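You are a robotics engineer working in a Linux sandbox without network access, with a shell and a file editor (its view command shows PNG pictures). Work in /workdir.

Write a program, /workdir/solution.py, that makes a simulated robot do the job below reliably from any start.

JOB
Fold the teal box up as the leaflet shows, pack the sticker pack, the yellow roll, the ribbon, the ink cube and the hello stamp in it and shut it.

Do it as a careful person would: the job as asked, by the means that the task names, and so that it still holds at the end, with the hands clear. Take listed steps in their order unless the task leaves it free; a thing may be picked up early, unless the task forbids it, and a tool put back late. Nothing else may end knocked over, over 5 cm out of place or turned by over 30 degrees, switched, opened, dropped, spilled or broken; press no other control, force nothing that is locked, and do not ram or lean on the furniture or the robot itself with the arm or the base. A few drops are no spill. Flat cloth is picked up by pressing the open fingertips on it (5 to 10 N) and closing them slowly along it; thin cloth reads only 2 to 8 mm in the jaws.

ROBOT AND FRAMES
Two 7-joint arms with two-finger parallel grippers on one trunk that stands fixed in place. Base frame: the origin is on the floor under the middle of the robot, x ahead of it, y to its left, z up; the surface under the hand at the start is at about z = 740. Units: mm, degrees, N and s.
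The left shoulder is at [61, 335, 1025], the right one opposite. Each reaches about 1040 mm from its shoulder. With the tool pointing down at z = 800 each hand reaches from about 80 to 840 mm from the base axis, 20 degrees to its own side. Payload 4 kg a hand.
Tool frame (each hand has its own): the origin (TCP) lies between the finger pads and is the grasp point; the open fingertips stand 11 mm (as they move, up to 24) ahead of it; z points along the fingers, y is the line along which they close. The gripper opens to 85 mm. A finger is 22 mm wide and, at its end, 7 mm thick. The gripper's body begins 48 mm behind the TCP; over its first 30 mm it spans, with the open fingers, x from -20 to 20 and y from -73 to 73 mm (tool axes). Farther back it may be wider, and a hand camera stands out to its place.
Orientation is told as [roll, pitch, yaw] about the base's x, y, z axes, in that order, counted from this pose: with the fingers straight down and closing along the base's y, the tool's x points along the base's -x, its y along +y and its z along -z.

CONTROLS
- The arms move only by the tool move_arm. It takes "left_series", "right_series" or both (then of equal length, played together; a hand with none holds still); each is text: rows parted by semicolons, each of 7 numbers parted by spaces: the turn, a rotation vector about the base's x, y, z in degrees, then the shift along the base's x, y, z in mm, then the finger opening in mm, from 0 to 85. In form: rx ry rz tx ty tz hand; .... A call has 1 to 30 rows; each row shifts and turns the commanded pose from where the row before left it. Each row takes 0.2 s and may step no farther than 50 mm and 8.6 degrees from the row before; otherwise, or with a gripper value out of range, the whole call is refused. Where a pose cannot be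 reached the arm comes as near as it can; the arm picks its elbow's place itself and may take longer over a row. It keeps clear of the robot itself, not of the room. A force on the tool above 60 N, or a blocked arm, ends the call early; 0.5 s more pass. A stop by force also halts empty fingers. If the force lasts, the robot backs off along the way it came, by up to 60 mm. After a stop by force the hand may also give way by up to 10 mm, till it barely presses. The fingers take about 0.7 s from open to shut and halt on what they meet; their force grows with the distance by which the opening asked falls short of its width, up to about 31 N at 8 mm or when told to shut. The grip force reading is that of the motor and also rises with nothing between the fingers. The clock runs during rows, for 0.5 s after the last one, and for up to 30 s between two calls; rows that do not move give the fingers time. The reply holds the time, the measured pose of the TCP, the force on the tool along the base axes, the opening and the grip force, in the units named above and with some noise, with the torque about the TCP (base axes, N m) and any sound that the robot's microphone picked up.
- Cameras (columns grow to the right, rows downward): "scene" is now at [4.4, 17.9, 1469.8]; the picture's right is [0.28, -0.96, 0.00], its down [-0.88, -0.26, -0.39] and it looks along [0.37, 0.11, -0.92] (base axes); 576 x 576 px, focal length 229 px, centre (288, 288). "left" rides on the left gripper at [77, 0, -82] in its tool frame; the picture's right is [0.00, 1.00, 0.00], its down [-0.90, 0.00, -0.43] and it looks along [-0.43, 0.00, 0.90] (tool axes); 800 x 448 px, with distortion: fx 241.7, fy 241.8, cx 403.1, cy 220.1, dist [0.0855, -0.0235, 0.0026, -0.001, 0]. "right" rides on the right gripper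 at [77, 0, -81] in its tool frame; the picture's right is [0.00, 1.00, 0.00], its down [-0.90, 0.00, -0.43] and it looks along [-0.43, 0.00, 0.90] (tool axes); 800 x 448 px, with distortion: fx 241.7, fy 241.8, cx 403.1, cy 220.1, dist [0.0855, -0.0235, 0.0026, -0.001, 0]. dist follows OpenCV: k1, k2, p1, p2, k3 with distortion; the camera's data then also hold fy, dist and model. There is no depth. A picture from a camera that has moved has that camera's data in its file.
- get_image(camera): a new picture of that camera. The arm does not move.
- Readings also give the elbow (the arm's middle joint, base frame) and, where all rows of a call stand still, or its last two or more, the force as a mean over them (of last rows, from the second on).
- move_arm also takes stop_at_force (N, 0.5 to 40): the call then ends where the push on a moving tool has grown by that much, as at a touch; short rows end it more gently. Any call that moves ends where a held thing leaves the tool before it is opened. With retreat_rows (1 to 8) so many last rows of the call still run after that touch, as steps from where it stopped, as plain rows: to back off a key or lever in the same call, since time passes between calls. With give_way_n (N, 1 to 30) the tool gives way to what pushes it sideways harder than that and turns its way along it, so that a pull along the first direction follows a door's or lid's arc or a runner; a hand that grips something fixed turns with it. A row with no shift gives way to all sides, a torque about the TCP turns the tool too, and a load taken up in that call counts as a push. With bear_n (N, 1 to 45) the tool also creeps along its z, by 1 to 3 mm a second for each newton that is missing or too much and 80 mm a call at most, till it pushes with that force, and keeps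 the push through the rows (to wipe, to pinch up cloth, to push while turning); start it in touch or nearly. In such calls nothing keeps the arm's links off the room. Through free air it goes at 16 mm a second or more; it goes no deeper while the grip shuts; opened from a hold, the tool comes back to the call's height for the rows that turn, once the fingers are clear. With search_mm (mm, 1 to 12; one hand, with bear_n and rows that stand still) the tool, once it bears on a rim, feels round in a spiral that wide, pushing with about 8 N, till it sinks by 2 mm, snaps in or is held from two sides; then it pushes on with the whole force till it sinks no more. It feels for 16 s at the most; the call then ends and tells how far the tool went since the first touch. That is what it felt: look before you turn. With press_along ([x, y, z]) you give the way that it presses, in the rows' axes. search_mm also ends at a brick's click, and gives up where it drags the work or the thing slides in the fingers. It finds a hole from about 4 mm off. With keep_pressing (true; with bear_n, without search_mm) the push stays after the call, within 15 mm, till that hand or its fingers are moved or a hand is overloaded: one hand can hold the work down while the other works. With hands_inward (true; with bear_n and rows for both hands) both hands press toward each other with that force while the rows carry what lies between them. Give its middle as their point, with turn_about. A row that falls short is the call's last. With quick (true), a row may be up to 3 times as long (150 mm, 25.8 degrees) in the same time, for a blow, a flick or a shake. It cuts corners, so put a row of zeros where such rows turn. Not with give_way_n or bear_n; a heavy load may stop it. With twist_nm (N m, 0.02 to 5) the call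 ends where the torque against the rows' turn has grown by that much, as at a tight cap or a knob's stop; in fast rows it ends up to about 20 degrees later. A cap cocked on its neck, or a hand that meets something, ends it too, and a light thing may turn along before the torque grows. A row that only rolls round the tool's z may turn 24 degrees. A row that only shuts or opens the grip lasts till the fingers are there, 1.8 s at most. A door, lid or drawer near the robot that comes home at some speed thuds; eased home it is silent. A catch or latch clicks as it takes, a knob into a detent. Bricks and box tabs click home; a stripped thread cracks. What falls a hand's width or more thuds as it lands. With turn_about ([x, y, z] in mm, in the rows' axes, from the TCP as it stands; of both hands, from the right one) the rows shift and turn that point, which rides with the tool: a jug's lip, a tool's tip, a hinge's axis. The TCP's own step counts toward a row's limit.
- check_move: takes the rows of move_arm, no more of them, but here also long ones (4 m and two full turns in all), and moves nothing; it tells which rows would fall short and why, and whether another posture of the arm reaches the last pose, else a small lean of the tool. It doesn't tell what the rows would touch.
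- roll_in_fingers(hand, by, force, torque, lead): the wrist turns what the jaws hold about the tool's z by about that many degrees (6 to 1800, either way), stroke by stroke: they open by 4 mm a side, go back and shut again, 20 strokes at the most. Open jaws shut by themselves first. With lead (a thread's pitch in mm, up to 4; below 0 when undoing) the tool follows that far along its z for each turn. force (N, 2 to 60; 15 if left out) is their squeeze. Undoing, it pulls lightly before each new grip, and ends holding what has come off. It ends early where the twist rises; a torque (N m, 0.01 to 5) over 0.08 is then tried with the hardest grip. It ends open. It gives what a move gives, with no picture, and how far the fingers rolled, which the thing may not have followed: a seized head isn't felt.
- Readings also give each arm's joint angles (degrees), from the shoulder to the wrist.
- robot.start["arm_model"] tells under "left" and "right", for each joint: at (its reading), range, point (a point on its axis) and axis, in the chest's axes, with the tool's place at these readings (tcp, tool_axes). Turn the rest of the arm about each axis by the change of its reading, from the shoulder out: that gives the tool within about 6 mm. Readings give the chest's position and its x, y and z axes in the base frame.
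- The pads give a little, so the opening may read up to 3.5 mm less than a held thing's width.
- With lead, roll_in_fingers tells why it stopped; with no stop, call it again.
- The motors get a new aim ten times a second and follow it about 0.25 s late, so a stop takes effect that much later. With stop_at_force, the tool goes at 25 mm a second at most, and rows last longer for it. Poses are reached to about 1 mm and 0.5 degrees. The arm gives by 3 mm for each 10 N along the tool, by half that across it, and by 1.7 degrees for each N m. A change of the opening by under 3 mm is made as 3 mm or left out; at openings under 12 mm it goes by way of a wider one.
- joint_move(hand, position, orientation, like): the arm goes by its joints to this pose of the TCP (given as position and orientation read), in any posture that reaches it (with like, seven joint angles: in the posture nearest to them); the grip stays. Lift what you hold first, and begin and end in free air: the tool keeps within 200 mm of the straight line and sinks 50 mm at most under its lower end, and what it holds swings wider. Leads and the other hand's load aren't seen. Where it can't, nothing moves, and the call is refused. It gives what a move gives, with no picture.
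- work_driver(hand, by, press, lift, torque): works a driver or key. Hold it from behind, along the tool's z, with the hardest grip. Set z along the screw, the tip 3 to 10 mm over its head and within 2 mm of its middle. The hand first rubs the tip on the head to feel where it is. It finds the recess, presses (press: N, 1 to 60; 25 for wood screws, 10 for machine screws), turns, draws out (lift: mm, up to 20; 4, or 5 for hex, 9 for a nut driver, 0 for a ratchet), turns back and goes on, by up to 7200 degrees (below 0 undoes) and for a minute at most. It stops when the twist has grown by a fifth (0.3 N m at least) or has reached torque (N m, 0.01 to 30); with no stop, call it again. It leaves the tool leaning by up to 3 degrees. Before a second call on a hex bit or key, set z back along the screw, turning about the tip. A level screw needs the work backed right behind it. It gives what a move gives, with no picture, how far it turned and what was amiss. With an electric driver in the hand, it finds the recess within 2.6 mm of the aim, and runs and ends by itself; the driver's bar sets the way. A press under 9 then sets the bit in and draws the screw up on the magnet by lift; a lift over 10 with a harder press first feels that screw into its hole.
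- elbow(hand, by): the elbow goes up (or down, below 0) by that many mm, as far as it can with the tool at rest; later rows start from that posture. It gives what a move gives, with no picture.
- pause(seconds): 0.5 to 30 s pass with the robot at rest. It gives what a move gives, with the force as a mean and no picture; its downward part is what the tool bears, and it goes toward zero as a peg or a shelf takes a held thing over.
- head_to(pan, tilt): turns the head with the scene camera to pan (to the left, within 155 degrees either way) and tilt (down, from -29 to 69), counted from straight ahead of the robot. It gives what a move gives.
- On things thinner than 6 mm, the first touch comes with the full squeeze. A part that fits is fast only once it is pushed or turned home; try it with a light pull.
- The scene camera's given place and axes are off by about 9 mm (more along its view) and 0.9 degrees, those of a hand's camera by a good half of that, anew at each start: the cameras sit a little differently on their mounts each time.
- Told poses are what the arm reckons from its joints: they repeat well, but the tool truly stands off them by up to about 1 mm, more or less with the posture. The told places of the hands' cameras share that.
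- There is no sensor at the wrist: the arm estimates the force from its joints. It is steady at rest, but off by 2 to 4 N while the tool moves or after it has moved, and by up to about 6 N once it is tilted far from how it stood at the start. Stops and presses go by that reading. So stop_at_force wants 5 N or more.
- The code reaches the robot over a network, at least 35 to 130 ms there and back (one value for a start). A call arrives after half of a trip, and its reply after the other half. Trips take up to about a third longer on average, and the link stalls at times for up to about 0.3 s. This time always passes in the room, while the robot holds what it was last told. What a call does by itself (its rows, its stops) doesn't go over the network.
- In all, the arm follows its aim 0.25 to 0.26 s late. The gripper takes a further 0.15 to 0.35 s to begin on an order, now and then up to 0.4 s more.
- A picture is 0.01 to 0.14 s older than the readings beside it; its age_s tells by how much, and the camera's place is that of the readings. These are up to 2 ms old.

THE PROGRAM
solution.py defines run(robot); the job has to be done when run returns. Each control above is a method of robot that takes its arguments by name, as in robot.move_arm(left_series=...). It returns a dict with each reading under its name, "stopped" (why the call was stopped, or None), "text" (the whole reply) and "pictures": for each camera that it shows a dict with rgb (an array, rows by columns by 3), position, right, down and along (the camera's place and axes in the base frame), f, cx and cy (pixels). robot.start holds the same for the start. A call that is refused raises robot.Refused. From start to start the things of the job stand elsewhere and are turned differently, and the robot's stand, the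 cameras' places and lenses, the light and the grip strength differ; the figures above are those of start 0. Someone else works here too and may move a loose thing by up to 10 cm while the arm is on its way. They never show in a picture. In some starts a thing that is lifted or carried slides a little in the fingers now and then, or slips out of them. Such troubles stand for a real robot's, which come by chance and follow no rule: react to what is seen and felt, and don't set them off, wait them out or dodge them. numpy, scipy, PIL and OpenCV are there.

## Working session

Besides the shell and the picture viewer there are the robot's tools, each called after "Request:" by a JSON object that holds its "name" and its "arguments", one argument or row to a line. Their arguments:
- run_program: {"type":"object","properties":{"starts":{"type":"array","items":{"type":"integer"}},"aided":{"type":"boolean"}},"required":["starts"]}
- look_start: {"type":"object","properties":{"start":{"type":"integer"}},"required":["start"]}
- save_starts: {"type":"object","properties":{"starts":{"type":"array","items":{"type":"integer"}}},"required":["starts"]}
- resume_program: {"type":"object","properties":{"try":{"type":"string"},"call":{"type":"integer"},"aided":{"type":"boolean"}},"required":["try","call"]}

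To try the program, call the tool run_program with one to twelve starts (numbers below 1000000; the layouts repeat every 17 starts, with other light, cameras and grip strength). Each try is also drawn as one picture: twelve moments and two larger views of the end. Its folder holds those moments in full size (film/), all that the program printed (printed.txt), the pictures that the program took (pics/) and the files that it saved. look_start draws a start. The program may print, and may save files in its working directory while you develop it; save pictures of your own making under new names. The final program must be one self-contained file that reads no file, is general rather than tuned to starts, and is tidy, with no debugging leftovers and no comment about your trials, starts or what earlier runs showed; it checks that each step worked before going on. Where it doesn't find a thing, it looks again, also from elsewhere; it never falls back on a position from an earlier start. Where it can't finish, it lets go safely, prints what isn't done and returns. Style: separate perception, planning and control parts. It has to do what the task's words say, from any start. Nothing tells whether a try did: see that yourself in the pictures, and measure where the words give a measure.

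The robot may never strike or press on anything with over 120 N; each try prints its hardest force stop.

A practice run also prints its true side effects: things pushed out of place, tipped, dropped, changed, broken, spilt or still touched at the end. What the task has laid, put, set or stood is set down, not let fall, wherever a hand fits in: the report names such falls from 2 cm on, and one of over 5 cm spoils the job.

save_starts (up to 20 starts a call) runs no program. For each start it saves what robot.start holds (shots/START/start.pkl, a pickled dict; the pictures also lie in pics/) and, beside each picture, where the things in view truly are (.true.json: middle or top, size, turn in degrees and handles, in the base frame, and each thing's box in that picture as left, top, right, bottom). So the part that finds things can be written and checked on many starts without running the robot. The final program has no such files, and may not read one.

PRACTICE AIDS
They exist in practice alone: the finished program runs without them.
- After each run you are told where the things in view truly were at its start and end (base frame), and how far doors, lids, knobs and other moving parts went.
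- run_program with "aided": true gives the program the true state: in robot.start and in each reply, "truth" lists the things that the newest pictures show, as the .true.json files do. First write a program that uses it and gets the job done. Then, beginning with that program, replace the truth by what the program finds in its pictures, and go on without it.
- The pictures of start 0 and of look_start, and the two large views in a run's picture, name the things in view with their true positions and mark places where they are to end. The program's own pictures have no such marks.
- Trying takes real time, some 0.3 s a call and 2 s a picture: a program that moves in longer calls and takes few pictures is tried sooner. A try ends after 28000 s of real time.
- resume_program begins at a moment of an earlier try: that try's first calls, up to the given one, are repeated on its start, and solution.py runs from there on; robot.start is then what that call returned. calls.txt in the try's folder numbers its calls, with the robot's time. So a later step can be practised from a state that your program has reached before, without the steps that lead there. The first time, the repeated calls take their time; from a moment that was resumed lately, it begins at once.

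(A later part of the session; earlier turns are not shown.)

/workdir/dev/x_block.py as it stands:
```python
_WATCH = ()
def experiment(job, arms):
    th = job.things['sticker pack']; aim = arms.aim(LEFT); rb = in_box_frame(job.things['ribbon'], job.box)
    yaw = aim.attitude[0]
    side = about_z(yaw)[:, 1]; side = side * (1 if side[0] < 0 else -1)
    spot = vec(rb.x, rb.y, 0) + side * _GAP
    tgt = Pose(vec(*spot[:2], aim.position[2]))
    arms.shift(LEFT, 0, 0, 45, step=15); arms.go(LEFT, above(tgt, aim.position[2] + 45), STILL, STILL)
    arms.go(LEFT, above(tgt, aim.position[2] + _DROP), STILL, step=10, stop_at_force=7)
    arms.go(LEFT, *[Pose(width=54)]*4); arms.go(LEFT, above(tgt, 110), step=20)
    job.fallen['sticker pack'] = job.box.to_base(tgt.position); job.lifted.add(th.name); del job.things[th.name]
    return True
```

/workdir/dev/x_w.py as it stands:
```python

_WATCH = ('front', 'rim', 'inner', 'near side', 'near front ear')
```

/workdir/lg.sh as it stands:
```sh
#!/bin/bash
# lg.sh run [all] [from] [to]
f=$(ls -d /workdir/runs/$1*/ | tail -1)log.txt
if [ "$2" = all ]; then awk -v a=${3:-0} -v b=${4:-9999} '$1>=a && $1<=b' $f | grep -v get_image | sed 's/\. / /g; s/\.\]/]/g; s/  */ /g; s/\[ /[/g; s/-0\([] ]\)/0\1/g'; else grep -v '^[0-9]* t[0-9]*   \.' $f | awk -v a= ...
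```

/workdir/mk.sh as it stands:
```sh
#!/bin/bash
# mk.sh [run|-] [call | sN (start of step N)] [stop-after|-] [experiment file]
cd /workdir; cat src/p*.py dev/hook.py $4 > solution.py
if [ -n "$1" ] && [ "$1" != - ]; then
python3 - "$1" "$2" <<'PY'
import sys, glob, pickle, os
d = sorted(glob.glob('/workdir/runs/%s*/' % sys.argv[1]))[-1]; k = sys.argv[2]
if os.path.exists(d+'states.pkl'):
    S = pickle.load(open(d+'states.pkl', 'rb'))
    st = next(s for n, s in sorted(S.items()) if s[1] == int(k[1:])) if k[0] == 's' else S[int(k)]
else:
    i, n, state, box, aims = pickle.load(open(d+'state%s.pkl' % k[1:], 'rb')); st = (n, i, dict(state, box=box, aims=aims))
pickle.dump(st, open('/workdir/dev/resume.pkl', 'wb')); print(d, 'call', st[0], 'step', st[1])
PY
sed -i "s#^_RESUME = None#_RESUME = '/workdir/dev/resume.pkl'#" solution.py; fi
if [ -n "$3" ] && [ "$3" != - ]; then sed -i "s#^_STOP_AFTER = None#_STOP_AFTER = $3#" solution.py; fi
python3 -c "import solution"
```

```bash
cd /workdir; ./lg.sh 089 all 0 400 | cut -c1-200
```

```text
292 t772 experiment 2308 l [-14 323 74] F[1 0 1] w49.2 r [-39 -319 259] F[0 1 0] w0.0 j35,67 
293 t773 experiment 2308 l [38 294 74] F[-2 2 1] w49.2 r [-39 -319 259] F[0 1 0] w0.0 j42,67 
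294 t775 experiment 2309 l [38 294 49] F[1 2 0] w49.2 r [-39 -319 259] F[0 1 0] w0.0 j38,67 
295 t777 experiment 2310 l [38 294 49] F[1 2 0] w54.5 r [-39 -319 259] F[0 1 0] w0.0 j38,67 
296 t778 experiment 2310 l [37 295 110] F[0 1 -2] w54.5 r [-39 -319 259] F[0 1 0] w0.0 j47,67 
296 t778 ===== 7 packing the sticker pack
297 t783 fly 1496 l [-7 293 150] F[-1 2 0] w85.2 r [-39 -319 259] F[0 1 0] w0.0 j49,67 
298 t783 T left ribbon [89.4 277.6 -3.1] e[-1 0.6 0 ] cube [-98.9 312.3 -22.6] e[1.1 -0.1 1.5] roll [-21.5 419.2 -3.1] e[-1.5 0.8 0 ] pack [37.5 293.6 73.4] e[0.3 -0.2 -0.5]
299 t814 fly 1496 l [38 293 106] F[-1 1 2] w85.2 r [-39 -319 259] F[0 1 0] w0.0 j45,67 
300 t814 T left ribbon [89.8 277.7 -3.1] e[-0.6 0.7 0 ] cube [-96.6 313.4 -22.6] e[3.3 1.1 1.5] pack [38 293.3 73.4] e[0.8 -0.5 -0.5]
301 t846 fly 1496 l [38 293 106] F[1 1 2] w85.2 r [-39 -319 259] F[0 1 0] w0.0 j45,67 
302 t847 pick 2040 l [38 293 53] F[0 1 3] w85.2 r [-39 -319 259] F[-1 1 0] w0.0 j37,67 
303 t849 pick 2041 l [38 293 24] F[1 1 3] w85.2 r [-39 -319 259] F[-1 1 0] w0.0 j33,67 
304 t851 pick 2045 l [38 293 25] F[1 1 3] w69.1 r [-39 -319 259] F[-1 1 0] w0.0 j33,67 
305 t852 place 2062 l [38 293 60] F[0 2 3] w69.1 r [-39 -319 259] F[-1 1 0] w0.0 j38,67 
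306 t854 fly 1496 l [-18 236 66] F[0 0 0] w69.1 r [-39 -319 259] F[-1 1 0] w0.0 j39,67 
307 t856 place 2069 l [-18 236 66] F[0 0 0] w69.1 r [-39 -319 259] F[-1 1 0] w0.0 j39,67 
308 t858 place 2070 l [-18 236 25] F[1 0 2] w69.1 r [-39 -319 259] F[-1 1 0] w0.0 j33,67 stopped in row 5 (left hand): the force on the tool changed by as much as was asked; the commanded pose now lie
309 t860 unload 2080 l [-18 236 25] F[1 0 2] w85.2 r [-39 -319 259] F[-1 1 0] w0.0 j33,67 
310 t862 unload 2081 l [-18 236 90] F[1 0 0] w85.2 r [-39 -319 259] F[-1 1 0] w0.0 j43,67 
311 t867 fly 1496 l [-18 236 106] F[1 1 0] w72.5 r [-39 -319 259] F[-1 0 0] w0.0 j47,67 
312 t867 T left cube [-104.8 314 -28.6] e[-4.9 1.2 -4.5] pack [-19.1 237 73.4] e[-1.1 0.1 -0.5]
313 t870 fly 1496 l [-19 237 105] F[0 1 2] w72.5 r [-39 -319 259] F[-1 0 0] w0.0 j46,67 
314 t871 pick 2040 l [-19 237 57] F[1 2 2] w72.5 r [-39 -319 259] F[-1 0 0] w0.0 j39,67 
315 t873 pick 2041 l [-19 237 29] F[1 -1 0] w72.5 r [-39 -319 259] F[-1 0 0] w0.0 j36,67 
316 t875 pick 2045 l [-19 237 29] F[1 -1 0] w49.2 r [-39 -319 259] F[-1 0 0] w0.0 j36,67 
317 t876 place 2062 l [-19 237 66] F[0 0 0] w49.2 r [-39 -319 259] F[-1 0 0] w0.0 j41,67 
318 t880 fly 1496 l [32 22 74] F[1 1 1] w49.2 r [-39 -319 259] F[-1 1 0] w0.0 j74,67 
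319 t880 M 0.68 all 0.68 [400.9 -237.4 3.2] err [-0.1 1.6 0.2] fs 89/89 ns 89/89 ffe 90/90 fbe 86/86 nfe 90/90 nbe 87/? front 90/89 rim 81/80 inner 98/99 back 39/40 flap 50/52 fw 97/98 nw 97/94
320 t882 place 2069 l [32 22 74] F[0 0 0] w49.2 r [-39 -321 259] F[-1 1 0] w0.0 j73,67 
321 t885 place 2070 l [32 22 33] F[1 -1 3] w49.2 r [-39 -321 259] F[-1 1 0] w0.0 j69,67 stopped in row 5 (left hand): the force on the tool changed by as much as was asked; the commanded pose now lies
322 t887 unload 2080 l [32 22 33] F[1 -1 3] w57.6 r [-39 -321 259] F[-1 1 0] w0.0 j69,67 
323 t888 unload 2081 l [31 22 90] F[1 0 2] w57.6 r [-39 -321 259] F[-1 1 0] w0.0 j75,67 
324 t894 fly 1496 l [-44 0 150] F[2 3 2] w85.2 r [-39 -321 259] F[-1 1 0] w0.0 j76,67 
325 t894 M 0.88 all 0.88 [400.4 -238.4 3.2] err [-0.6 0.6 0.2] fs 89/89 ns 89/89 ffe 90/90 fbe 88/86 nfe 90/90 nbe 88/86 front 90/89 rim 81/80 inner 98/99 back 40/40 flap 50/52 fw 97/98 nw 95/94
325 t894 T left pack [31.1 24.4 -0.2] e[-0.9 0.7 -1 ]
325 t894 !! done t=894
```

```bash
cd /workdir; ./mk.sh 084_start90 291 7 dev/x_block.py; echo "_GAP, _DROP = 26, 30" >> solution.py
```

```text
/workdir/runs/084_start90/ call 291 step 7
```

Request:
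{"name": "resume_program", "arguments": {
  "try": "084_start90",
  "call": 291,
  "aided": true
}}

```text
start 90: the program ran to its end; ended at 928 s after 49 calls; force stops 0; side effects: none; picture: runs/090_start90/film.png
truly, at the start (base frame, mm): teal box middle [388.0, -229.0, 741.0], turned 172.0 degrees; sticker pack middle [369.0, 82.0, 748.0], turned -104.0 degrees; teal box inside top [388.0, -230.0, 743.0], turned 172.0 degrees; yellow roll middle [358.0, 177.0, 751.0], turned 91.0 degrees; ribbon middle [476.0, 42.0, 749.0], turned 8.0 degrees; ink cube middle [284.0, 67.0, 749.0], turned -111.0 degrees; hello stamp middle [495.0, 217.0, 750.0], turned 79.0 degrees; teal box leaflet middle [681.0, -165.0, 873.0], turned -91.0 degrees; teal box left side middle [496.0, -245.0, 741.0], turned to 0.0 degrees (shut 90.0, open 0.0); black thumb nut middle [450.0, 400.0, 867.0], turned -90.0 degrees; teal box left front ear middle [512.0, -139.0, 741.0], turned to -0.0 degrees (shut 90.0, open 0.0); white drive gear middle [450.0, 400.0, 853.0], turned -90.0 degrees; orange collar middle [450.0, 400.0, 841.0], turned -90.0 degrees; teal box left back ear middle [481.0, -347.0, 741.0], turned to 0.0 degrees (shut 90.0, open 0.0); ball bearing middle [450.0, 400.0, 829.0], turned -90.0 degrees; brass sleeve middle [450.0, 400.0, 815.0], turned -90.0 degrees
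truly, at the end (base frame, mm): teal box middle [401.0, -239.0, 741.0], turned -177.0 degrees; sticker pack middle [432.0, -215.0, 751.0], turned -177.0 degrees; teal box inside top [401.0, -241.0, 743.0], turned -177.0 degrees; yellow roll middle [358.0, 177.0, 751.0], turned 91.0 degrees; ribbon middle [476.0, 42.0, 749.0], turned 9.0 degrees; ink cube middle [284.0, 67.0, 749.0], turned -111.0 degrees; hello stamp middle [495.0, 217.0, 750.0], turned 79.0 degrees; teal box right side middle [314.0, -244.0, 764.0], turned to 88.7 degrees (shut 90.0, open 0.0); teal box wall top middle [397.0, -161.0, 787.0], turned to 79.7 degrees (shut 90.0, open 0.0); teal box right front ear middle [338.0, -164.0, 765.0], turned to 89.6 degrees (shut 90.0, open 0.0); teal box lid flap middle [414.0, -473.0, 886.0], turned to 51.9 degrees (shut 90.0, open 0.0); teal box right back ear middle [344.0, -322.0, 765.0], turned to 86.3 degrees (shut 90.0, open 0.0); teal box inner wall middle [397.0, -165.0, 766.0], turned to 99.2 degrees (shut 90.0, open 0.0); teal box front wall middle [397.0, -157.0, 764.0], turned to 89.4 degrees (shut 90.0, open 0.0); teal box back wall middle [407.0, -338.0, 756.0], turned to 39.7 degrees (shut 90.0, open 0.0); teal box left front ear middle [455.0, -158.0, 765.0], turned to 89.6 degrees (shut 90.0, open 0.0)
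truly, parts that move: teal box left side turns from 90 (shut) to 0 (open) degrees: 0 at the start, 0 to 88.7 on the way, 88.7 at the end; teal box left front ear turns from 90 (shut) to 0 (open) degrees: -0 at the start, -0 to 89.6 on the way, 89.6 at the end; teal box left back ear turns from 90 (shut) to 0 (open) degrees: 0 at the start, 0 to 86.1 on the way, 86.1 at the end; teal box lid flap turns from 90 (shut) to 0 (open) degrees: 51.9 at the start, 51.9 to 51.9 on the way, 51.9 at the end; teal box right lid wing turns from 90 (shut) to 0 (open) degrees: 94 at the start, 94 to 94 on the way, 94 at the end; teal box lid turns from 90 (shut) to 0 (open) degrees: -0 at the start, -0 to -0 on the way, -0 at the end; teal box front wall turns from 90 (shut) to 0 (open) degrees: 89.4 at the start, 89.4 to 89.4 on the way, 89.4 at the end; teal box wall top turns from 90 (shut) to 0 (open) degrees: 79.7 at the start, 79.7 to 79.7 on the way, 79.7 at the end
packing the sticker pack: it slipped out of the fingers
done t=928
```

```bash
cd /workdir; ./lg.sh 090 all 0 400 | cut -c1-200
```

```text
292 t772 experiment 2308 l [-14 323 74] F[1 0 1] w49.2 r [-39 -319 259] F[0 1 0] w0.0 j35,67 
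293 t773 experiment 2308 l [66 286 74] F[-2 2 0] w49.2 r [-39 -319 259] F[0 0 -1] w0.0 j45,67 
294 t775 experiment 2309 l [65 286 59] F[1 0 0] w49.2 r [-39 -319 259] F[0 0 -1] w0.0 j43,67 
295 t777 experiment 2310 l [65 286 59] F[1 0 0] w54.5 r [-39 -319 259] F[0 0 -1] w0.0 j43,67 
296 t778 experiment 2310 l [66 286 110] F[-1 0 1] w54.5 r [-39 -319 259] F[0 0 -1] w0.0 j50,67 
296 t778 ===== 7 packing the sticker pack
297 t782 fly 1496 l [21 285 151] F[1 0 1] w85.2 r [-39 -319 259] F[0 0 -1] w0.0 j51,67 
298 t782 T left ribbon [90.9 277.5 -3.1] e[0.5 0.6 0 ] roll [-21.8 419.4 -3.1] e[-1.8 1.1 0 ] pack [59 287.5 77.9] e[1.1 -0.2 1 ]
299 t814 fly 1496 l [59 287 106] F[0 0 0] w85.2 r [-39 -319 259] F[0 1 0] w0.0 j47,67 
300 t814 T left ribbon [90.1 277.4 -3.1] e[-0.3 0.4 0 ] cube [-96.3 313.1 -22.6] e[3.6 0.8 1.5] pack [58.1 287.8 77.9] e[0.2 0 1 ]
301 t845 fly 1496 l [58 287 106] F[2 1 1] w85.2 r [-39 -319 259] F[0 1 0] w0.0 j47,67 
302 t846 pick 2040 l [59 288 53] F[0 2 2] w85.2 r [-39 -319 259] F[0 1 0] w0.0 j39,67 
303 t848 pick 2041 l [58 288 24] F[0 1 2] w85.2 r [-39 -319 259] F[0 1 0] w0.0 j35,67 
304 t850 pick 2045 l [57 287 24] F[0 1 3] w69.1 r [-39 -319 259] F[-1 1 0] w0.0 j36,67 
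305 t852 place 2062 l [56 288 60] F[1 2 -1] w69.1 r [-39 -319 259] F[0 1 0] w0.0 j40,67 
306 t856 fly 1496 l [-4 220 67] F[0 0 -1] w69.1 r [-39 -319 259] F[0 1 0] w0.0 j42,67 
307 t857 place 2069 l [-4 220 66] F[0 0 -1] w69.1 r [-39 -319 259] F[0 1 0] w0.0 j42,67 
308 t859 place 2070 l [-4 221 25] F[0 0 2] w69.1 r [-39 -319 259] F[0 1 0] w0.0 j36,67 stopped in row 5 (left hand): the force on the tool changed by as much as was asked; the commanded pose now lies 
309 t861 unload 2080 l [-4 221 25] F[0 0 1] w85.2 r [-39 -319 259] F[0 1 0] w0.0 j36,67 
310 t863 unload 2081 l [-5 221 90] F[1 0 0] w85.2 r [-39 -319 259] F[0 1 0] w0.0 j45,67 
311 t868 fly 1496 l [-3 220 105] F[1 2 2] w72.0 r [-39 -319 259] F[0 1 0] w0.0 j48,67 
312 t868 T left pack [0 220.6 77.9] e[-1.2 -0.2 0 ]
313 t871 fly 1496 l [0 220 105] F[2 2 2] w72.0 r [-39 -319 259] F[0 1 0] w0.0 j49,67 
314 t872 pick 2040 l [0 220 57] F[1 1 1] w72.0 r [-39 -319 259] F[-1 1 0] w0.0 j42,67 
315 t874 pick 2041 l [1 221 29] F[1 1 0] w72.0 r [-39 -319 259] F[-1 1 0] w0.0 j38,67 
316 t876 pick 2045 l [0 221 29] F[1 1 0] w49.2 r [-39 -319 259] F[-1 1 0] w0.0 j38,67 
317 t878 place 2062 l [0 221 65] F[1 1 1] w49.2 r [-39 -319 259] F[-1 1 0] w0.0 j43,67 
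318 t880 fly 1496 l [18 107 88] F[1 -1 2] w41.3 r [-39 -319 259] F[0 1 0] w0.0 j62,67 stopped in row 9 (left hand): the held thing left the tool; the commanded pose is now the measured one 
318 t880 !! packing the sticker pack: it slipped out of the fingers
319 t882 release 1689 l [18 108 213] F[2 0 -1] w41.5 r [-39 -319 259] F[0 1 0] w0.0 j78,67 
320 t887 fly 1496 l [0 150 213] F[1 0 0] w0.0 r [-1 -170 213] F[-1 -1 0] w0.0 j70,58 
322 t887 M 0.82 0.77 all 0.82 [400.5 -239.4 3.3] err [-0.5 -0.4 0.3] fs 89/89 ns 89/89 ffe 90/90 fbe 87/86 nfe 90/90 nbe 88/? front 90/89 rim 81/80 inner 98/99 back 39/? flap 52/52 fw 97/98 nw 93/94
323 t890 fly 1496 l [2 150 213] F[1 0 0] w0.0 r [-39 -320 260] F[1 1 0] w0.0 j70,68 
324 t893 fly 1496 l [-45 0 150] F[1 0 -1] w85.2 r [-39 -319 260] F[0 1 -1] w0.0 j76,68 
325 t893 M 0.87 all 0.87 [400.5 -238.2 3.1] err [-0.5 0.8 0.1] fs 89/89 ns 89/89 ffe 90/90 fbe 88/86 nfe 90/90 nbe 88/86 front 90/89 rim 81/80 inner 98/99 back 39/40 flap 52/52 fw 97/98 nw 95/94
325 t893 T left pack [13.1 139.5 43.4] e[-1.1 1.8 -1.5]
326 t900 fly 1496 l [13 140 105] F[-1 -1 2] w72.0 r [-38 -321 260] F[0 2 -1] w0.0 j59,68 
327 t900 T left ribbon [91.5 277.9 -3.1] e[0.6 2.2 0 ] pack [13.3 139.1 44.9] e[-0.9 1.4 0 ]
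328 t909 fly 1496 l [13 140 105] F[1 1 2] w72.0 r [-38 -321 260] F[0 1 -1] w0.0 j56,68 
329 t910 pick 2040 l [14 140 57] F[1 2 1] w72.0 r [-38 -321 260] F[0 1 -1] w0.0 j50,68 
330 t912 pick 2041 l [14 140 29] F[1 -1 3] w72.0 r [-38 -321 260] F[0 1 -1] w0.0 j47,68 
331 t914 pick 2045 l [14 139 29] F[0 2 2] w49.2 r [-38 -321 260] F[0 2 -1] w0.0 j47,68 
332 t916 place 2062 l [13 139 88] F[2 1 -1] w49.2 r [-38 -321 260] F[0 2 -1] w0.0 j54,68 
333 t918 fly 1496 l [31 22 74] F[1 1 1] w49.2 r [-38 -321 260] F[0 2 -1] w0.0 j69,68 
334 t918 M 0.62 all 0.62 [401.7 -238.5 3.1] err [0.7 0.5 0.1] fs 89/89 ns 89/89 ffe 90/90 fbe 87/86 nfe 90/90 nbe 88/86 front 90/89 rim 81/80 inner 98/99 back 42/40 flap 52/52 fw 97/98 nw 95/94
335 t920 place 2069 l [32 22 74] F[2 1 2] w49.2 r [-39 -320 260] F[0 2 -1] w0.0 j69,68 
336 t922 place 2070 l [32 21 32] F[2 0 5] w49.2 r [-39 -320 260] F[0 2 -2] w0.0 j65,68 
337 t924 unload 2080 l [32 23 30] F[1 2 1] w57.6 r [-39 -320 260] F[0 2 -2] w0.0 j64,68 
338 t926 unload 2081 l [32 22 90] F[0 2 1] w57.6 r [-39 -320 260] F[0 2 -2] w0.0 j71,68 
339 t928 fly 1496 l [-45 0 149] F[1 1 -2] w85.2 r [-39 -320 260] F[0 1 -1] w0.0 j76,68 
340 t928 M 0.87 all 0.87 [401.2 -239.1 3.2] err [0.2 -0.1 0.2] fs 89/89 ns 89/89 ffe 90/90 fbe 88/86 nfe 90/90 nbe 89/86 front 90/89 rim 81/80 inner 98/99 back 40/40 flap 52/52 fw 97/98 nw 95/94
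340 t928 T left pack [32.1 22.3 -0.2] e[0 0 0]
340 t928 !! done t=928
```

```bash
cd /workdir; ./mk.sh - - - dev/x_w.py; grep -n "^_RESUME\|^_STOP" solution.py
```

```text
2224:_RESUME = None
2225:_STOP_AFTER = None
```

Request:
{"name": "run_program", "arguments": {
  "starts": [77,79,84,85,86,87,89,91,93,94,95,96],
  "aided": true
}}

```text
start 77: the program ran to its end; ended at 744 s after 319 calls; force stops 0; side effects: none; picture: runs/091_start77/film.png
truly, at the start (base frame, mm): teal box middle [376.0, -192.0, 741.0], turned -176.0 degrees; sticker pack middle [473.0, 83.0, 748.0], turned -174.0 degrees; teal box inside top [376.0, -194.0, 743.0], turned -176.0 degrees; yellow roll middle [307.0, 186.0, 751.0], turned -172.0 degrees; ribbon middle [432.0, 206.0, 749.0], turned -9.0 degrees; ink cube middle [358.0, 81.0, 749.0], turned -38.0 degrees; hello stamp middle [298.0, 79.0, 750.0], turned 76.0 degrees; teal box leaflet middle [664.0, -269.0, 873.0], turned -87.0 degrees; black thumb nut middle [450.0, 400.0, 867.0], turned -90.0 degrees; teal box left side middle [485.0, -184.0, 741.0], turned to 0.0 degrees (shut 90.0, open 0.0); white drive gear middle [450.0, 400.0, 853.0], turned -90.0 degrees; orange collar middle [450.0, 400.0, 841.0], turned -90.0 degrees; teal box left back ear middle [492.0, -288.0, 741.0], turned to 0.0 degrees (shut 90.0, open 0.0); ball bearing middle [450.0, 400.0, 829.0], turned -90.0 degrees; teal box left front ear middle [477.0, -78.0, 741.0], turned to -0.0 degrees (shut 90.0, open 0.0); brass sleeve middle [450.0, 400.0, 815.0], turned -90.0 degrees
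truly, at the end (base frame, mm): teal box middle [378.0, -243.0, 741.0], turned -180.0 degrees; teal box inside top [378.0, -245.0, 743.0], turned -180.0 degrees; teal box wall top middle [377.0, -164.0, 787.0], turned to 79.3 degrees (shut 90.0, open 0.0); teal box front wall middle [377.0, -161.0, 764.0], turned to 89.5 degrees (shut 90.0, open 0.0); teal box inner wall middle [377.0, -168.0, 766.0], turned to 99.6 degrees (shut 90.0, open 0.0); teal box lid flap middle [377.0, -173.0, 768.0], turned to 87.1 degrees (shut 90.0, open 0.0); teal box left front ear middle [435.0, -164.0, 764.0], turned to 89.6 degrees (shut 90.0, open 0.0); teal box lid middle [378.0, -250.0, 786.0], turned to 92.5 degrees (shut 90.0, open 0.0); teal box right lid wing middle [297.0, -247.0, 769.0], turned to 93.1 degrees (shut 90.0, open 0.0); teal box left lid wing middle [459.0, -246.0, 769.0], turned to 91.2 degrees (shut 90.0, open 0.0); teal box right side middle [291.0, -243.0, 764.0], turned to 89.1 degrees (shut 90.0, open 0.0); teal box left side middle [464.0, -242.0, 764.0], turned to 89.1 degrees (shut 90.0, open 0.0); teal box back wall middle [378.0, -325.0, 764.0], turned to 87.6 degrees (shut 90.0, open 0.0); teal box leaflet middle [664.0, -269.0, 873.0], turned -87.0 degrees; new roller middle [400.0, 280.0, 754.0], turned -90.0 degrees
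truly, parts that move: teal box left side turns from 90 (shut) to 0 (open) degrees: 0 at the start, 0 to 157.9 on the way, 89.1 at the end; teal box left back ear turns from 90 (shut) to 0 (open) degrees: 0 at the start, -68.8 to 159.9 on the way, 89.5 at the end; teal box left front ear turns from 90 (shut) to 0 (open) degrees: -0 at the start, -68.8 to 154.2 on the way, 89.6 at the end; teal box lid turns from 90 (shut) to 0 (open) degrees: 0 at the start, -0.3 to 92.5 on the way, 92.5 at the end; teal box back wall turns from 90 (shut) to 0 (open) degrees: -0 at the start, -0.5 to 91.4 on the way, 87.6 at the end; teal box inner wall turns from 90 (shut) to 0 (open) degrees: 0 at the start, 0 to 128.2 on the way, 99.6 at the end; teal box wall top turns from 90 (shut) to 0 (open) degrees: -0 at the start, -0 to 80.6 on the way, 79.3 at the end; teal box right lid wing turns from 90 (shut) to 0 (open) degrees: 0 at the start, 0 to 166.9 on the way, 93.1 at the end
done t=744

start 79: the program ran to its end; ended at 821 s after 343 calls; force stops 0; side effects: none; picture: runs/091_start79/film.png
truly, at the start (base frame, mm): teal box middle [414.0, -60.0, 741.0], turned -179.0 degrees; sticker pack middle [435.0, 315.0, 748.0], turned 164.0 degrees; teal box inside top [414.0, -61.0, 743.0], turned -179.0 degrees; yellow roll middle [379.0, 222.0, 751.0], turned 50.0 degrees; ribbon middle [534.0, 252.0, 749.0], turned -29.0 degrees; ink cube middle [320.0, 315.0, 749.0], turned 119.0 degrees; hello stamp middle [255.0, 129.0, 750.0], turned 14.0 degrees; black thumb nut middle [450.0, 500.0, 867.0], turned -90.0 degrees; white drive gear middle [450.0, 500.0, 853.0], turned -90.0 degrees; orange collar middle [450.0, 500.0, 841.0], turned -90.0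 degrees; ball bearing middle [450.0, 500.0, 829.0], turned -90.0 degrees; brass sleeve middle [450.0, 500.0, 815.0], turned -90.0 degrees; green guide wheel middle [450.0, 500.0, 801.0], turned -90.0 degrees; worn roller middle [450.0, 500.0, 782.0], turned -90.0 degrees; teal box front wall middle [411.0, 45.0, 741.0], turned to -0.0 degrees (shut 90.0, open 0.0); feed spindle leaflet middle [679.0, 500.0, 873.0], turned -90.0 degrees
truly, at the end (base frame, mm): teal box middle [395.0, -233.0, 741.0], turned -179.0 degrees; teal box inside top [395.0, -235.0, 743.0], turned -179.0 degrees; teal box wall top middle [394.0, -155.0, 787.0], turned to 80.0 degrees (shut 90.0, open 0.0); teal box front wall middle [394.0, -152.0, 764.0], turned to 89.4 degrees (shut 90.0, open 0.0); teal box inner wall middle [394.0, -159.0, 766.0], turned to 99.0 degrees (shut 90.0, open 0.0); teal box lid flap middle [394.0, -163.0, 768.0], turned to 86.7 degrees (shut 90.0, open 0.0); teal box left front ear middle [452.0, -154.0, 764.0], turned to 89.6 degrees (shut 90.0, open 0.0); teal box lid middle [395.0, -240.0, 786.0], turned to 92.8 degrees (shut 90.0, open 0.0); teal box right lid wing middle [316.0, -239.0, 769.0], turned to 99.4 degrees (shut 90.0, open 0.0); teal box left lid wing middle [474.0, -236.0, 769.0], turned to 99.2 degrees (shut 90.0, open 0.0); teal box right side middle [308.0, -235.0, 764.0], turned to 89.1 degrees (shut 90.0, open 0.0); teal box left side middle [482.0, -232.0, 764.0], turned to 89.1 degrees (shut 90.0, open 0.0); teal box back wall middle [397.0, -316.0, 764.0], turned to 87.3 degrees (shut 90.0, open 0.0); teal box leaflet middle [680.0, -11.0, 873.0], turned -91.0 degrees
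truly, parts that move: teal box front wall turns from 90 (shut) to 0 (open) degrees: -0 at the start, -0.2 to 90.7 on the way, 89.4 at the end; teal box inner wall turns from 90 (shut) to 0 (open) degrees: 0 at the start, 0 to 108 on the way, 99 at the end; teal box wall top turns from 90 (shut) to 0 (open) degrees: -0 at the start, -0 to 98.3 on the way, 80 at the end; teal box lid turns from 90 (shut) to 0 (open) degrees: 0 at the start, -0.3 to 92.8 on the way, 92.8 at the end; teal box back wall turns from 90 (shut) to 0 (open) degrees: -0 at the start, -0.1 to 91.1 on the way, 87.3 at the end; teal box right lid wing turns from 90 (shut) to 0 (open) degrees: 0 at the start, 0 to 170.9 on the way, 99.4 at the end; teal box left lid wing turns from 90 (shut) to 0 (open) degrees: 0 at the start, 0 to 170.3 on the way, 99.2 at the end; teal box right front ear turns from 90 (shut) to 0 (open) degrees: -0 at the start, -68.6 to 151.6 on the way, 89.6 at the end
packing the ribbon: it is not between the fingers
done t=821

start 84: the program ran to its end; ended at 771 s after 325 calls; force stops 0; side effects: none; picture: runs/091_start84/film.png
truly, at the start (base frame, mm): teal box middle [475.0, -252.0, 741.0], turned 171.0 degrees; sticker pack middle [491.0, 104.0, 748.0], turned 77.0 degrees; teal box inside top [475.0, -254.0, 743.0], turned 171.0 degrees; yellow roll middle [652.0, -9.0, 751.0], turned 153.0 degrees; ribbon middle [571.0, 28.0, 749.0], turned -2.0 degrees; ink cube middle [336.0, 105.0, 749.0], turned -53.0 degrees; hello stamp middle [368.0, 4.0, 750.0], turned 11.0 degrees; teal box front wall middle [491.0, -149.0, 741.0], turned to -0.0 degrees (shut 90.0, open 0.0); teal box wall top middle [495.0, -124.0, 741.0], turned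 to -0.0 degrees (shut 90.0, open 0.0); teal box left side middle [583.0, -269.0, 741.0], turned to 0.0 degrees (shut 90.0, open 0.0); teal box left front ear middle [599.0, -163.0, 741.0], turned to -0.0 degrees (shut 90.0, open 0.0); teal box inner wall middle [499.0, -98.0, 741.0], turned to 0.0 degrees (shut 90.0, open 0.0); teal box right side middle [367.0, -236.0, 741.0], turned to 0.0 degrees (shut 90.0, open 0.0); teal box right front ear middle [384.0, -130.0, 741.0], turned to -0.0 degrees (shut 90.0, open 0.0); teal box leaflet middle [724.0, -314.0, 873.0], turned -92.0 degrees; teal box back wall middle [460.0, -355.0, 741.0], turned to -0.0 degrees (shut 90.0, open 0.0)
truly, at the end (base frame, mm): teal box middle [417.0, -222.0, 741.0], turned -180.0 degrees; teal box inside top [417.0, -224.0, 743.0], turned -180.0 degrees; teal box wall top middle [417.0, -144.0, 787.0], turned to 79.7 degrees (shut 90.0, open 0.0); teal box front wall middle [417.0, -140.0, 764.0], turned to 89.5 degrees (shut 90.0, open 0.0); teal box inner wall middle [417.0, -148.0, 766.0], turned to 99.2 degrees (shut 90.0, open 0.0); teal box lid flap middle [417.0, -152.0, 768.0], turned to 86.8 degrees (shut 90.0, open 0.0); teal box left front ear middle [476.0, -144.0, 764.0], turned to 89.6 degrees (shut 90.0, open 0.0); teal box lid middle [417.0, -229.0, 786.0], turned to 92.8 degrees (shut 90.0, open 0.0); teal box left lid wing middle [499.0, -226.0, 769.0], turned to 92.6 degrees (shut 90.0, open 0.0); teal box right lid wing middle [336.0, -226.0, 769.0], turned to 92.4 degrees (shut 90.0, open 0.0); teal box left side middle [504.0, -222.0, 764.0], turned to 89.1 degrees (shut 90.0, open 0.0); teal box right side middle [330.0, -222.0, 764.0], turned to 89.1 degrees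 (shut 90.0, open 0.0); teal box back wall middle [417.0, -305.0, 764.0], turned to 87.3 degrees (shut 90.0, open 0.0); new roller middle [450.0, 230.0, 754.0], turned -90.0 degrees; teal box leaflet middle [724.0, -314.0, 873.0], turned -92.0 degrees; black thumb nut middle [500.0, 350.0, 867.0], turned -90.0 degrees
truly, parts that move: teal box front wall turns from 90 (shut) to 0 (open) degrees: -0 at the start, -0.2 to 90.7 on the way, 89.5 at the end; teal box wall top turns from 90 (shut) to 0 (open) degrees: -0 at the start, -0 to 93.6 on the way, 79.7 at the end; teal box left side turns from 90 (shut) to 0 (open) degrees: 0 at the start, 0 to 148.4 on the way, 89.1 at the end; teal box left front ear turns from 90 (shut) to 0 (open) degrees: -0 at the start, -34.3 to 150.5 on the way, 89.6 at the end; teal box inner wall turns from 90 (shut) to 0 (open) degrees: 0 at the start, 0 to 104.8 on the way, 99.2 at the end; teal box right side turns from 90 (shut) to 0 (open) degrees: 0 at the start, 0 to 149.5 on the way, 89.1 at the end; teal box right front ear turns from 90 (shut) to 0 (open) degrees: -0 at the start, -39 to 150.4 on the way, 89.6 at the end; teal box back wall turns from 90 (shut) to 0 (open) degrees: -0 at the start, -0.1 to 91.1 on the way, 87.3 at the end
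packing the hello stamp: it is not between the fingers
done t=771

start 85: the program ran to its end; ended at 862 s after 359 calls; force stops 0; side effects: none; picture: runs/091_start85/film.png
truly, at the start (base frame, mm): teal box middle [409.0, -108.0, 741.0], turned 165.0 degrees; sticker pack middle [490.0, 136.0, 748.0], turned -57.0 degrees; teal box inside top [408.0, -110.0, 743.0], turned 165.0 degrees; yellow roll middle [479.0, 246.0, 751.0], turned 138.0 degrees; ribbon middle [314.0, 105.0, 749.0], turned -25.0 degrees; ink cube middle [368.0, 170.0, 749.0], turned 170.0 degrees; hello stamp middle [319.0, 335.0, 750.0], turned 14.0 degrees; black thumb nut middle [500.0, 500.0, 867.0], turned -90.0 degrees; white drive gear middle [500.0, 500.0, 853.0], turned -90.0 degrees; orange collar middle [500.0, 500.0, 841.0], turned -90.0 degrees; ball bearing middle [500.0, 500.0, 829.0], turned -90.0 degrees; brass sleeve middle [500.0, 500.0, 815.0], turned -90.0 degrees; green guide wheel middle [500.0, 500.0, 801.0], turned -90.0 degrees; new roller middle [450.0, 380.0, 754.0], turned -90.0 degrees; worn roller middle [500.0, 500.0, 782.0], turned -90.0 degrees; teal box left side middle [514.0, -137.0, 741.0], turned to 0.0 degrees (shut 90.0, open 0.0)
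truly, at the end (base frame, mm): teal box middle [409.0, -231.0, 741.0], turned -178.0 degrees; teal box inside top [409.0, -232.0, 743.0], turned -178.0 degrees; teal box wall top middle [406.0, -152.0, 787.0], turned to 81.5 degrees (shut 90.0, open 0.0); teal box front wall middle [405.0, -149.0, 764.0], turned to 89.4 degrees (shut 90.0, open 0.0); teal box inner wall middle [406.0, -156.0, 765.0], turned to 97.5 degrees (shut 90.0, open 0.0); teal box lid flap middle [406.0, -160.0, 769.0], turned to 86.9 degrees (shut 90.0, open 0.0); teal box left front ear middle [464.0, -150.0, 764.0], turned to 89.6 degrees (shut 90.0, open 0.0); teal box lid middle [409.0, -238.0, 787.0], turned to 92.6 degrees (shut 90.0, open 0.0); teal box right lid wing middle [330.0, -238.0, 770.0], turned to 99.3 degrees (shut 90.0, open 0.0); teal box right side middle [322.0, -234.0, 764.0], turned to 89.1 degrees (shut 90.0, open 0.0); teal box left lid wing middle [491.0, -231.0, 769.0], turned to 90.0 degrees (shut 90.0, open 0.0); teal box left side middle [495.0, -227.0, 764.0], turned to 89.1 degrees (shut 90.0, open 0.0); teal box back wall middle [412.0, -313.0, 764.0], turned to 87.2 degrees (shut 90.0, open 0.0); teal box leaflet middle [699.0, -93.0, 873.0], turned -94.0 degrees
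truly, parts that move: teal box left side turns from 90 (shut) to 0 (open) degrees: 0 at the start, 0 to 148.8 on the way, 89.1 at the end; teal box inner wall turns from 90 (shut) to 0 (open) degrees: 0 at the start, 0 to 109.6 on the way, 97.5 at the end; teal box wall top turns from 90 (shut) to 0 (open) degrees: -0 at the start, -0 to 98.7 on the way, 81.5 at the end; teal box lid turns from 90 (shut) to 0 (open) degrees: 0 at the start, -0.3 to 92.6 on the way, 92.6 at the end; teal box front wall turns from 90 (shut) to 0 (open) degrees: -0 at the start, -0.1 to 90.7 on the way, 89.4 at the end; teal box back wall turns from 90 (shut) to 0 (open) degrees: -0 at the start, -0.1 to 91.4 on the way, 87.2 at the end; teal box left lid wing turns from 90 (shut) to 0 (open) degrees: 0 at the start, 0 to 161.3 on the way, 90 at the end; teal box left front ear turns from 90 (shut) to 0 (open) degrees: -0 at the start, -36.1 to 145.8 on the way, 89.6 at the end
packing the yellow roll: it is not between the fingers
done t=861

start 86: the program ran to its end; ended at 950 s after 405 calls; force stops 0; side effects: none; picture: runs/091_start86/film.png
truly, at the start (base frame, mm): teal box middle [402.0, -199.0, 741.0], turned 170.0 degrees; sticker pack middle [590.0, 133.0, 748.0], turned -83.0 degrees; teal box inside top [401.0, -201.0, 743.0], turned 170.0 degrees; yellow roll middle [290.0, 123.0, 751.0], turned -173.0 degrees; ribbon middle [481.0, 64.0, 749.0], turned 157.0 degrees; ink cube middle [654.0, 103.0, 749.0], turned 2.0 degrees; hello stamp middle [401.0, 202.0, 750.0], turned -180.0 degrees; black thumb nut middle [500.0, 400.0, 867.0], turned -90.0 degrees; white drive gear middle [500.0, 400.0, 853.0], turned -90.0 degrees; orange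 collar middle [500.0, 400.0, 841.0], turned -90.0 degrees; ball bearing middle [500.0, 400.0, 829.0], turned -90.0 degrees; brass sleeve middle [500.0, 400.0, 815.0], turned -90.0 degrees; new roller middle [450.0, 280.0, 754.0], turned -90.0 degrees; green guide wheel middle [500.0, 400.0, 801.0], turned -90.0 degrees; worn roller middle [500.0, 400.0, 782.0], turned -90.0 degrees; teal box leaflet middle [696.0, -181.0, 873.0], turned -92.0 degrees
truly, at the end (base frame, mm): teal box middle [422.0, -228.0, 741.0], turned -179.0 degrees; teal box inside top [422.0, -230.0, 743.0], turned -179.0 degrees; teal box wall top middle [421.0, -149.0, 787.0], turned to 79.4 degrees (shut 90.0, open 0.0); teal box front wall middle [421.0, -146.0, 764.0], turned to 89.5 degrees (shut 90.0, open 0.0); teal box lid flap middle [421.0, -157.0, 770.0], turned to 87.8 degrees (shut 90.0, open 0.0); teal box inner wall middle [421.0, -153.0, 766.0], turned to 99.6 degrees (shut 90.0, open 0.0); teal box left front ear middle [479.0, -149.0, 765.0], turned to 89.6 degrees (shut 90.0, open 0.0); teal box lid middle [422.0, -235.0, 787.0], turned to 91.7 degrees (shut 90.0, open 0.0); teal box right lid wing middle [340.0, -232.0, 770.0], turned to 92.0 degrees (shut 90.0, open 0.0); teal box left lid wing middle [501.0, -231.0, 770.0], turned to 98.0 degrees (shut 90.0, open 0.0); teal box right side middle [335.0, -229.0, 764.0], turned to 89.0 degrees (shut 90.0, open 0.0); teal box left side middle [509.0, -227.0, 764.0], turned to 89.0 degrees (shut 90.0, open 0.0); teal box back wall middle [423.0, -310.0, 764.0], turned to 87.6 degrees (shut 90.0, open 0.0); teal box leaflet middle [696.0, -181.0, 873.0], turned -92.0 degrees; new roller middle [450.0, 280.0, 754.0], turned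 -90.0 degrees
truly, parts that move: teal box lid turns from 90 (shut) to 0 (open) degrees: 0 at the start, -0.3 to 91.7 on the way, 91.7 at the end; teal box back wall turns from 90 (shut) to 0 (open) degrees: -0 at the start, -0.3 to 91 on the way, 87.6 at the end; teal box inner wall turns from 90 (shut) to 0 (open) degrees: 0 at the start, 0 to 123.3 on the way, 99.6 at the end; teal box wall top turns from 90 (shut) to 0 (open) degrees: -0 at the start, -0 to 80.7 on the way, 79.4 at the end; teal box right lid wing turns from 90 (shut) to 0 (open) degrees: 0 at the start, 0 to 164.6 on the way, 92 at the end; teal box left lid wing turns from 90 (shut) to 0 (open) degrees: 0 at the start, 0 to 169.5 on the way, 98 at the end; teal box front wall turns from 90 (shut) to 0 (open) degrees: -0 at the start, -0.2 to 108.6 on the way, 89.5 at the end; teal box right back ear turns from 90 (shut) to 0 (open) degrees: 0 at the start, -48.9 to 155.6 on the way, 89.4 at the end
locking the front wall: the doubled wall is not between the fingers
packing the ribbon: it is not between the fingers
packing the ribbon: it slipped out of the fingers
done t=950

start 87: the program ran to its end; ended at 858 s after 372 calls; force stops 0; side effects: none; picture: runs/091_start87/film.png
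truly, at the start (base frame, mm): teal box middle [365.0, -180.0, 741.0], turned 176.0 degrees; sticker pack middle [609.0, 106.0, 748.0], turned 28.0 degrees; teal box inside top [365.0, -181.0, 743.0], turned 176.0 degrees; yellow roll middle [395.0, 116.0, 751.0], turned -44.0 degrees; ribbon middle [499.0, 210.0, 749.0], turned 63.0 degrees; ink cube middle [414.0, 37.0, 749.0], turned 133.0 degrees; hello stamp middle [321.0, 75.0, 750.0], turned -177.0 degrees; black thumb nut middle [500.0, 400.0, 867.0], turned -90.0 degrees; white drive gear middle [500.0, 400.0, 853.0], turned -90.0 degrees; orange collar middle [500.0, 400.0, 841.0], turned -90.0 degrees; ball bearing middle [500.0, 400.0, 829.0], turned -90.0 degrees; brass sleeve middle [500.0, 400.0, 815.0], turned -90.0 degrees; green guide wheel middle [500.0, 400.0, 801.0], turned -90.0 degrees; new roller middle [450.0, 280.0, 754.0], turned -90.0 degrees; teal box left side middle [474.0, -188.0, 741.0], turned to 0.0 degrees (shut 90.0, open 0.0); teal box leaflet middle [713.0, -249.0, 873.0], turned -84.0 degrees
truly, at the end (base frame, mm): teal box middle [423.0, -224.0, 741.0], turned -178.0 degrees; teal box inside top [423.0, -226.0, 743.0], turned -178.0 degrees; teal box wall top middle [420.0, -145.0, 787.0], turned to 83.4 degrees (shut 90.0, open 0.0); teal box front wall middle [420.0, -142.0, 764.0], turned to 89.4 degrees (shut 90.0, open 0.0); teal box inner wall middle [420.0, -149.0, 765.0], turned to 95.7 degrees (shut 90.0, open 0.0); teal box lid flap middle [420.0, -154.0, 768.0], turned to 86.9 degrees (shut 90.0, open 0.0); teal box left front ear middle [478.0, -144.0, 764.0], turned to 89.6 degrees (shut 90.0, open 0.0); teal box lid middle [423.0, -231.0, 786.0],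 turned to 92.7 degrees (shut 90.0, open 0.0); teal box right lid wing middle [341.0, -231.0, 769.0], turned to 90.9 degrees (shut 90.0, open 0.0); teal box right side middle [336.0, -227.0, 764.0], turned to 89.1 degrees (shut 90.0, open 0.0); teal box left lid wing middle [504.0, -225.0, 769.0], turned to 91.4 degrees (shut 90.0, open 0.0); teal box left side middle [509.0, -221.0, 764.0], turned to 89.1 degrees (shut 90.0, open 0.0); teal box back wall middle [425.0, -307.0, 764.0], turned to 87.5 degrees (shut 90.0, open 0.0); teal box leaflet middle [713.0, -249.0, 873.0], turned -84.0 degrees; new roller middle [450.0, 280.0, 754.0], turned -90.0 degrees
truly, parts that move: teal box left side turns from 90 (shut) to 0 (open) degrees: 0 at the start, 0 to 149.6 on the way, 89.1 at the end; teal box lid turns from 90 (shut) to 0 (open) degrees: 0 at the start, -0.2 to 92.7 on the way, 92.7 at the end; teal box inner wall turns from 90 (shut) to 0 (open) degrees: 0 at the start, 0 to 108.4 on the way, 95.7 at the end; teal box wall top turns from 90 (shut) to 0 (open) degrees: -0 at the start, -0 to 98.3 on the way, 83.4 at the end; teal box back wall turns from 90 (shut) to 0 (open) degrees: -0 at the start, -0.1 to 91 on the way, 87.5 at the end; teal box front wall turns from 90 (shut) to 0 (open) degrees: -0 at the start, -0.1 to 90.7 on the way, 89.4 at the end; teal box right lid wing turns from 90 (shut) to 0 (open) degrees: 0 at the start, 0 to 163.3 on the way, 90.9 at the end; teal box left lid wing turns from 90 (shut) to 0 (open) degrees: 0 at the start, 0 to 163.9 on the way, 91.4 at the end
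done t=858

start 89: the program ran to its end; ended at 789 s after 333 calls; force stops 0; side effects: none; picture: runs/091_start89/film.png
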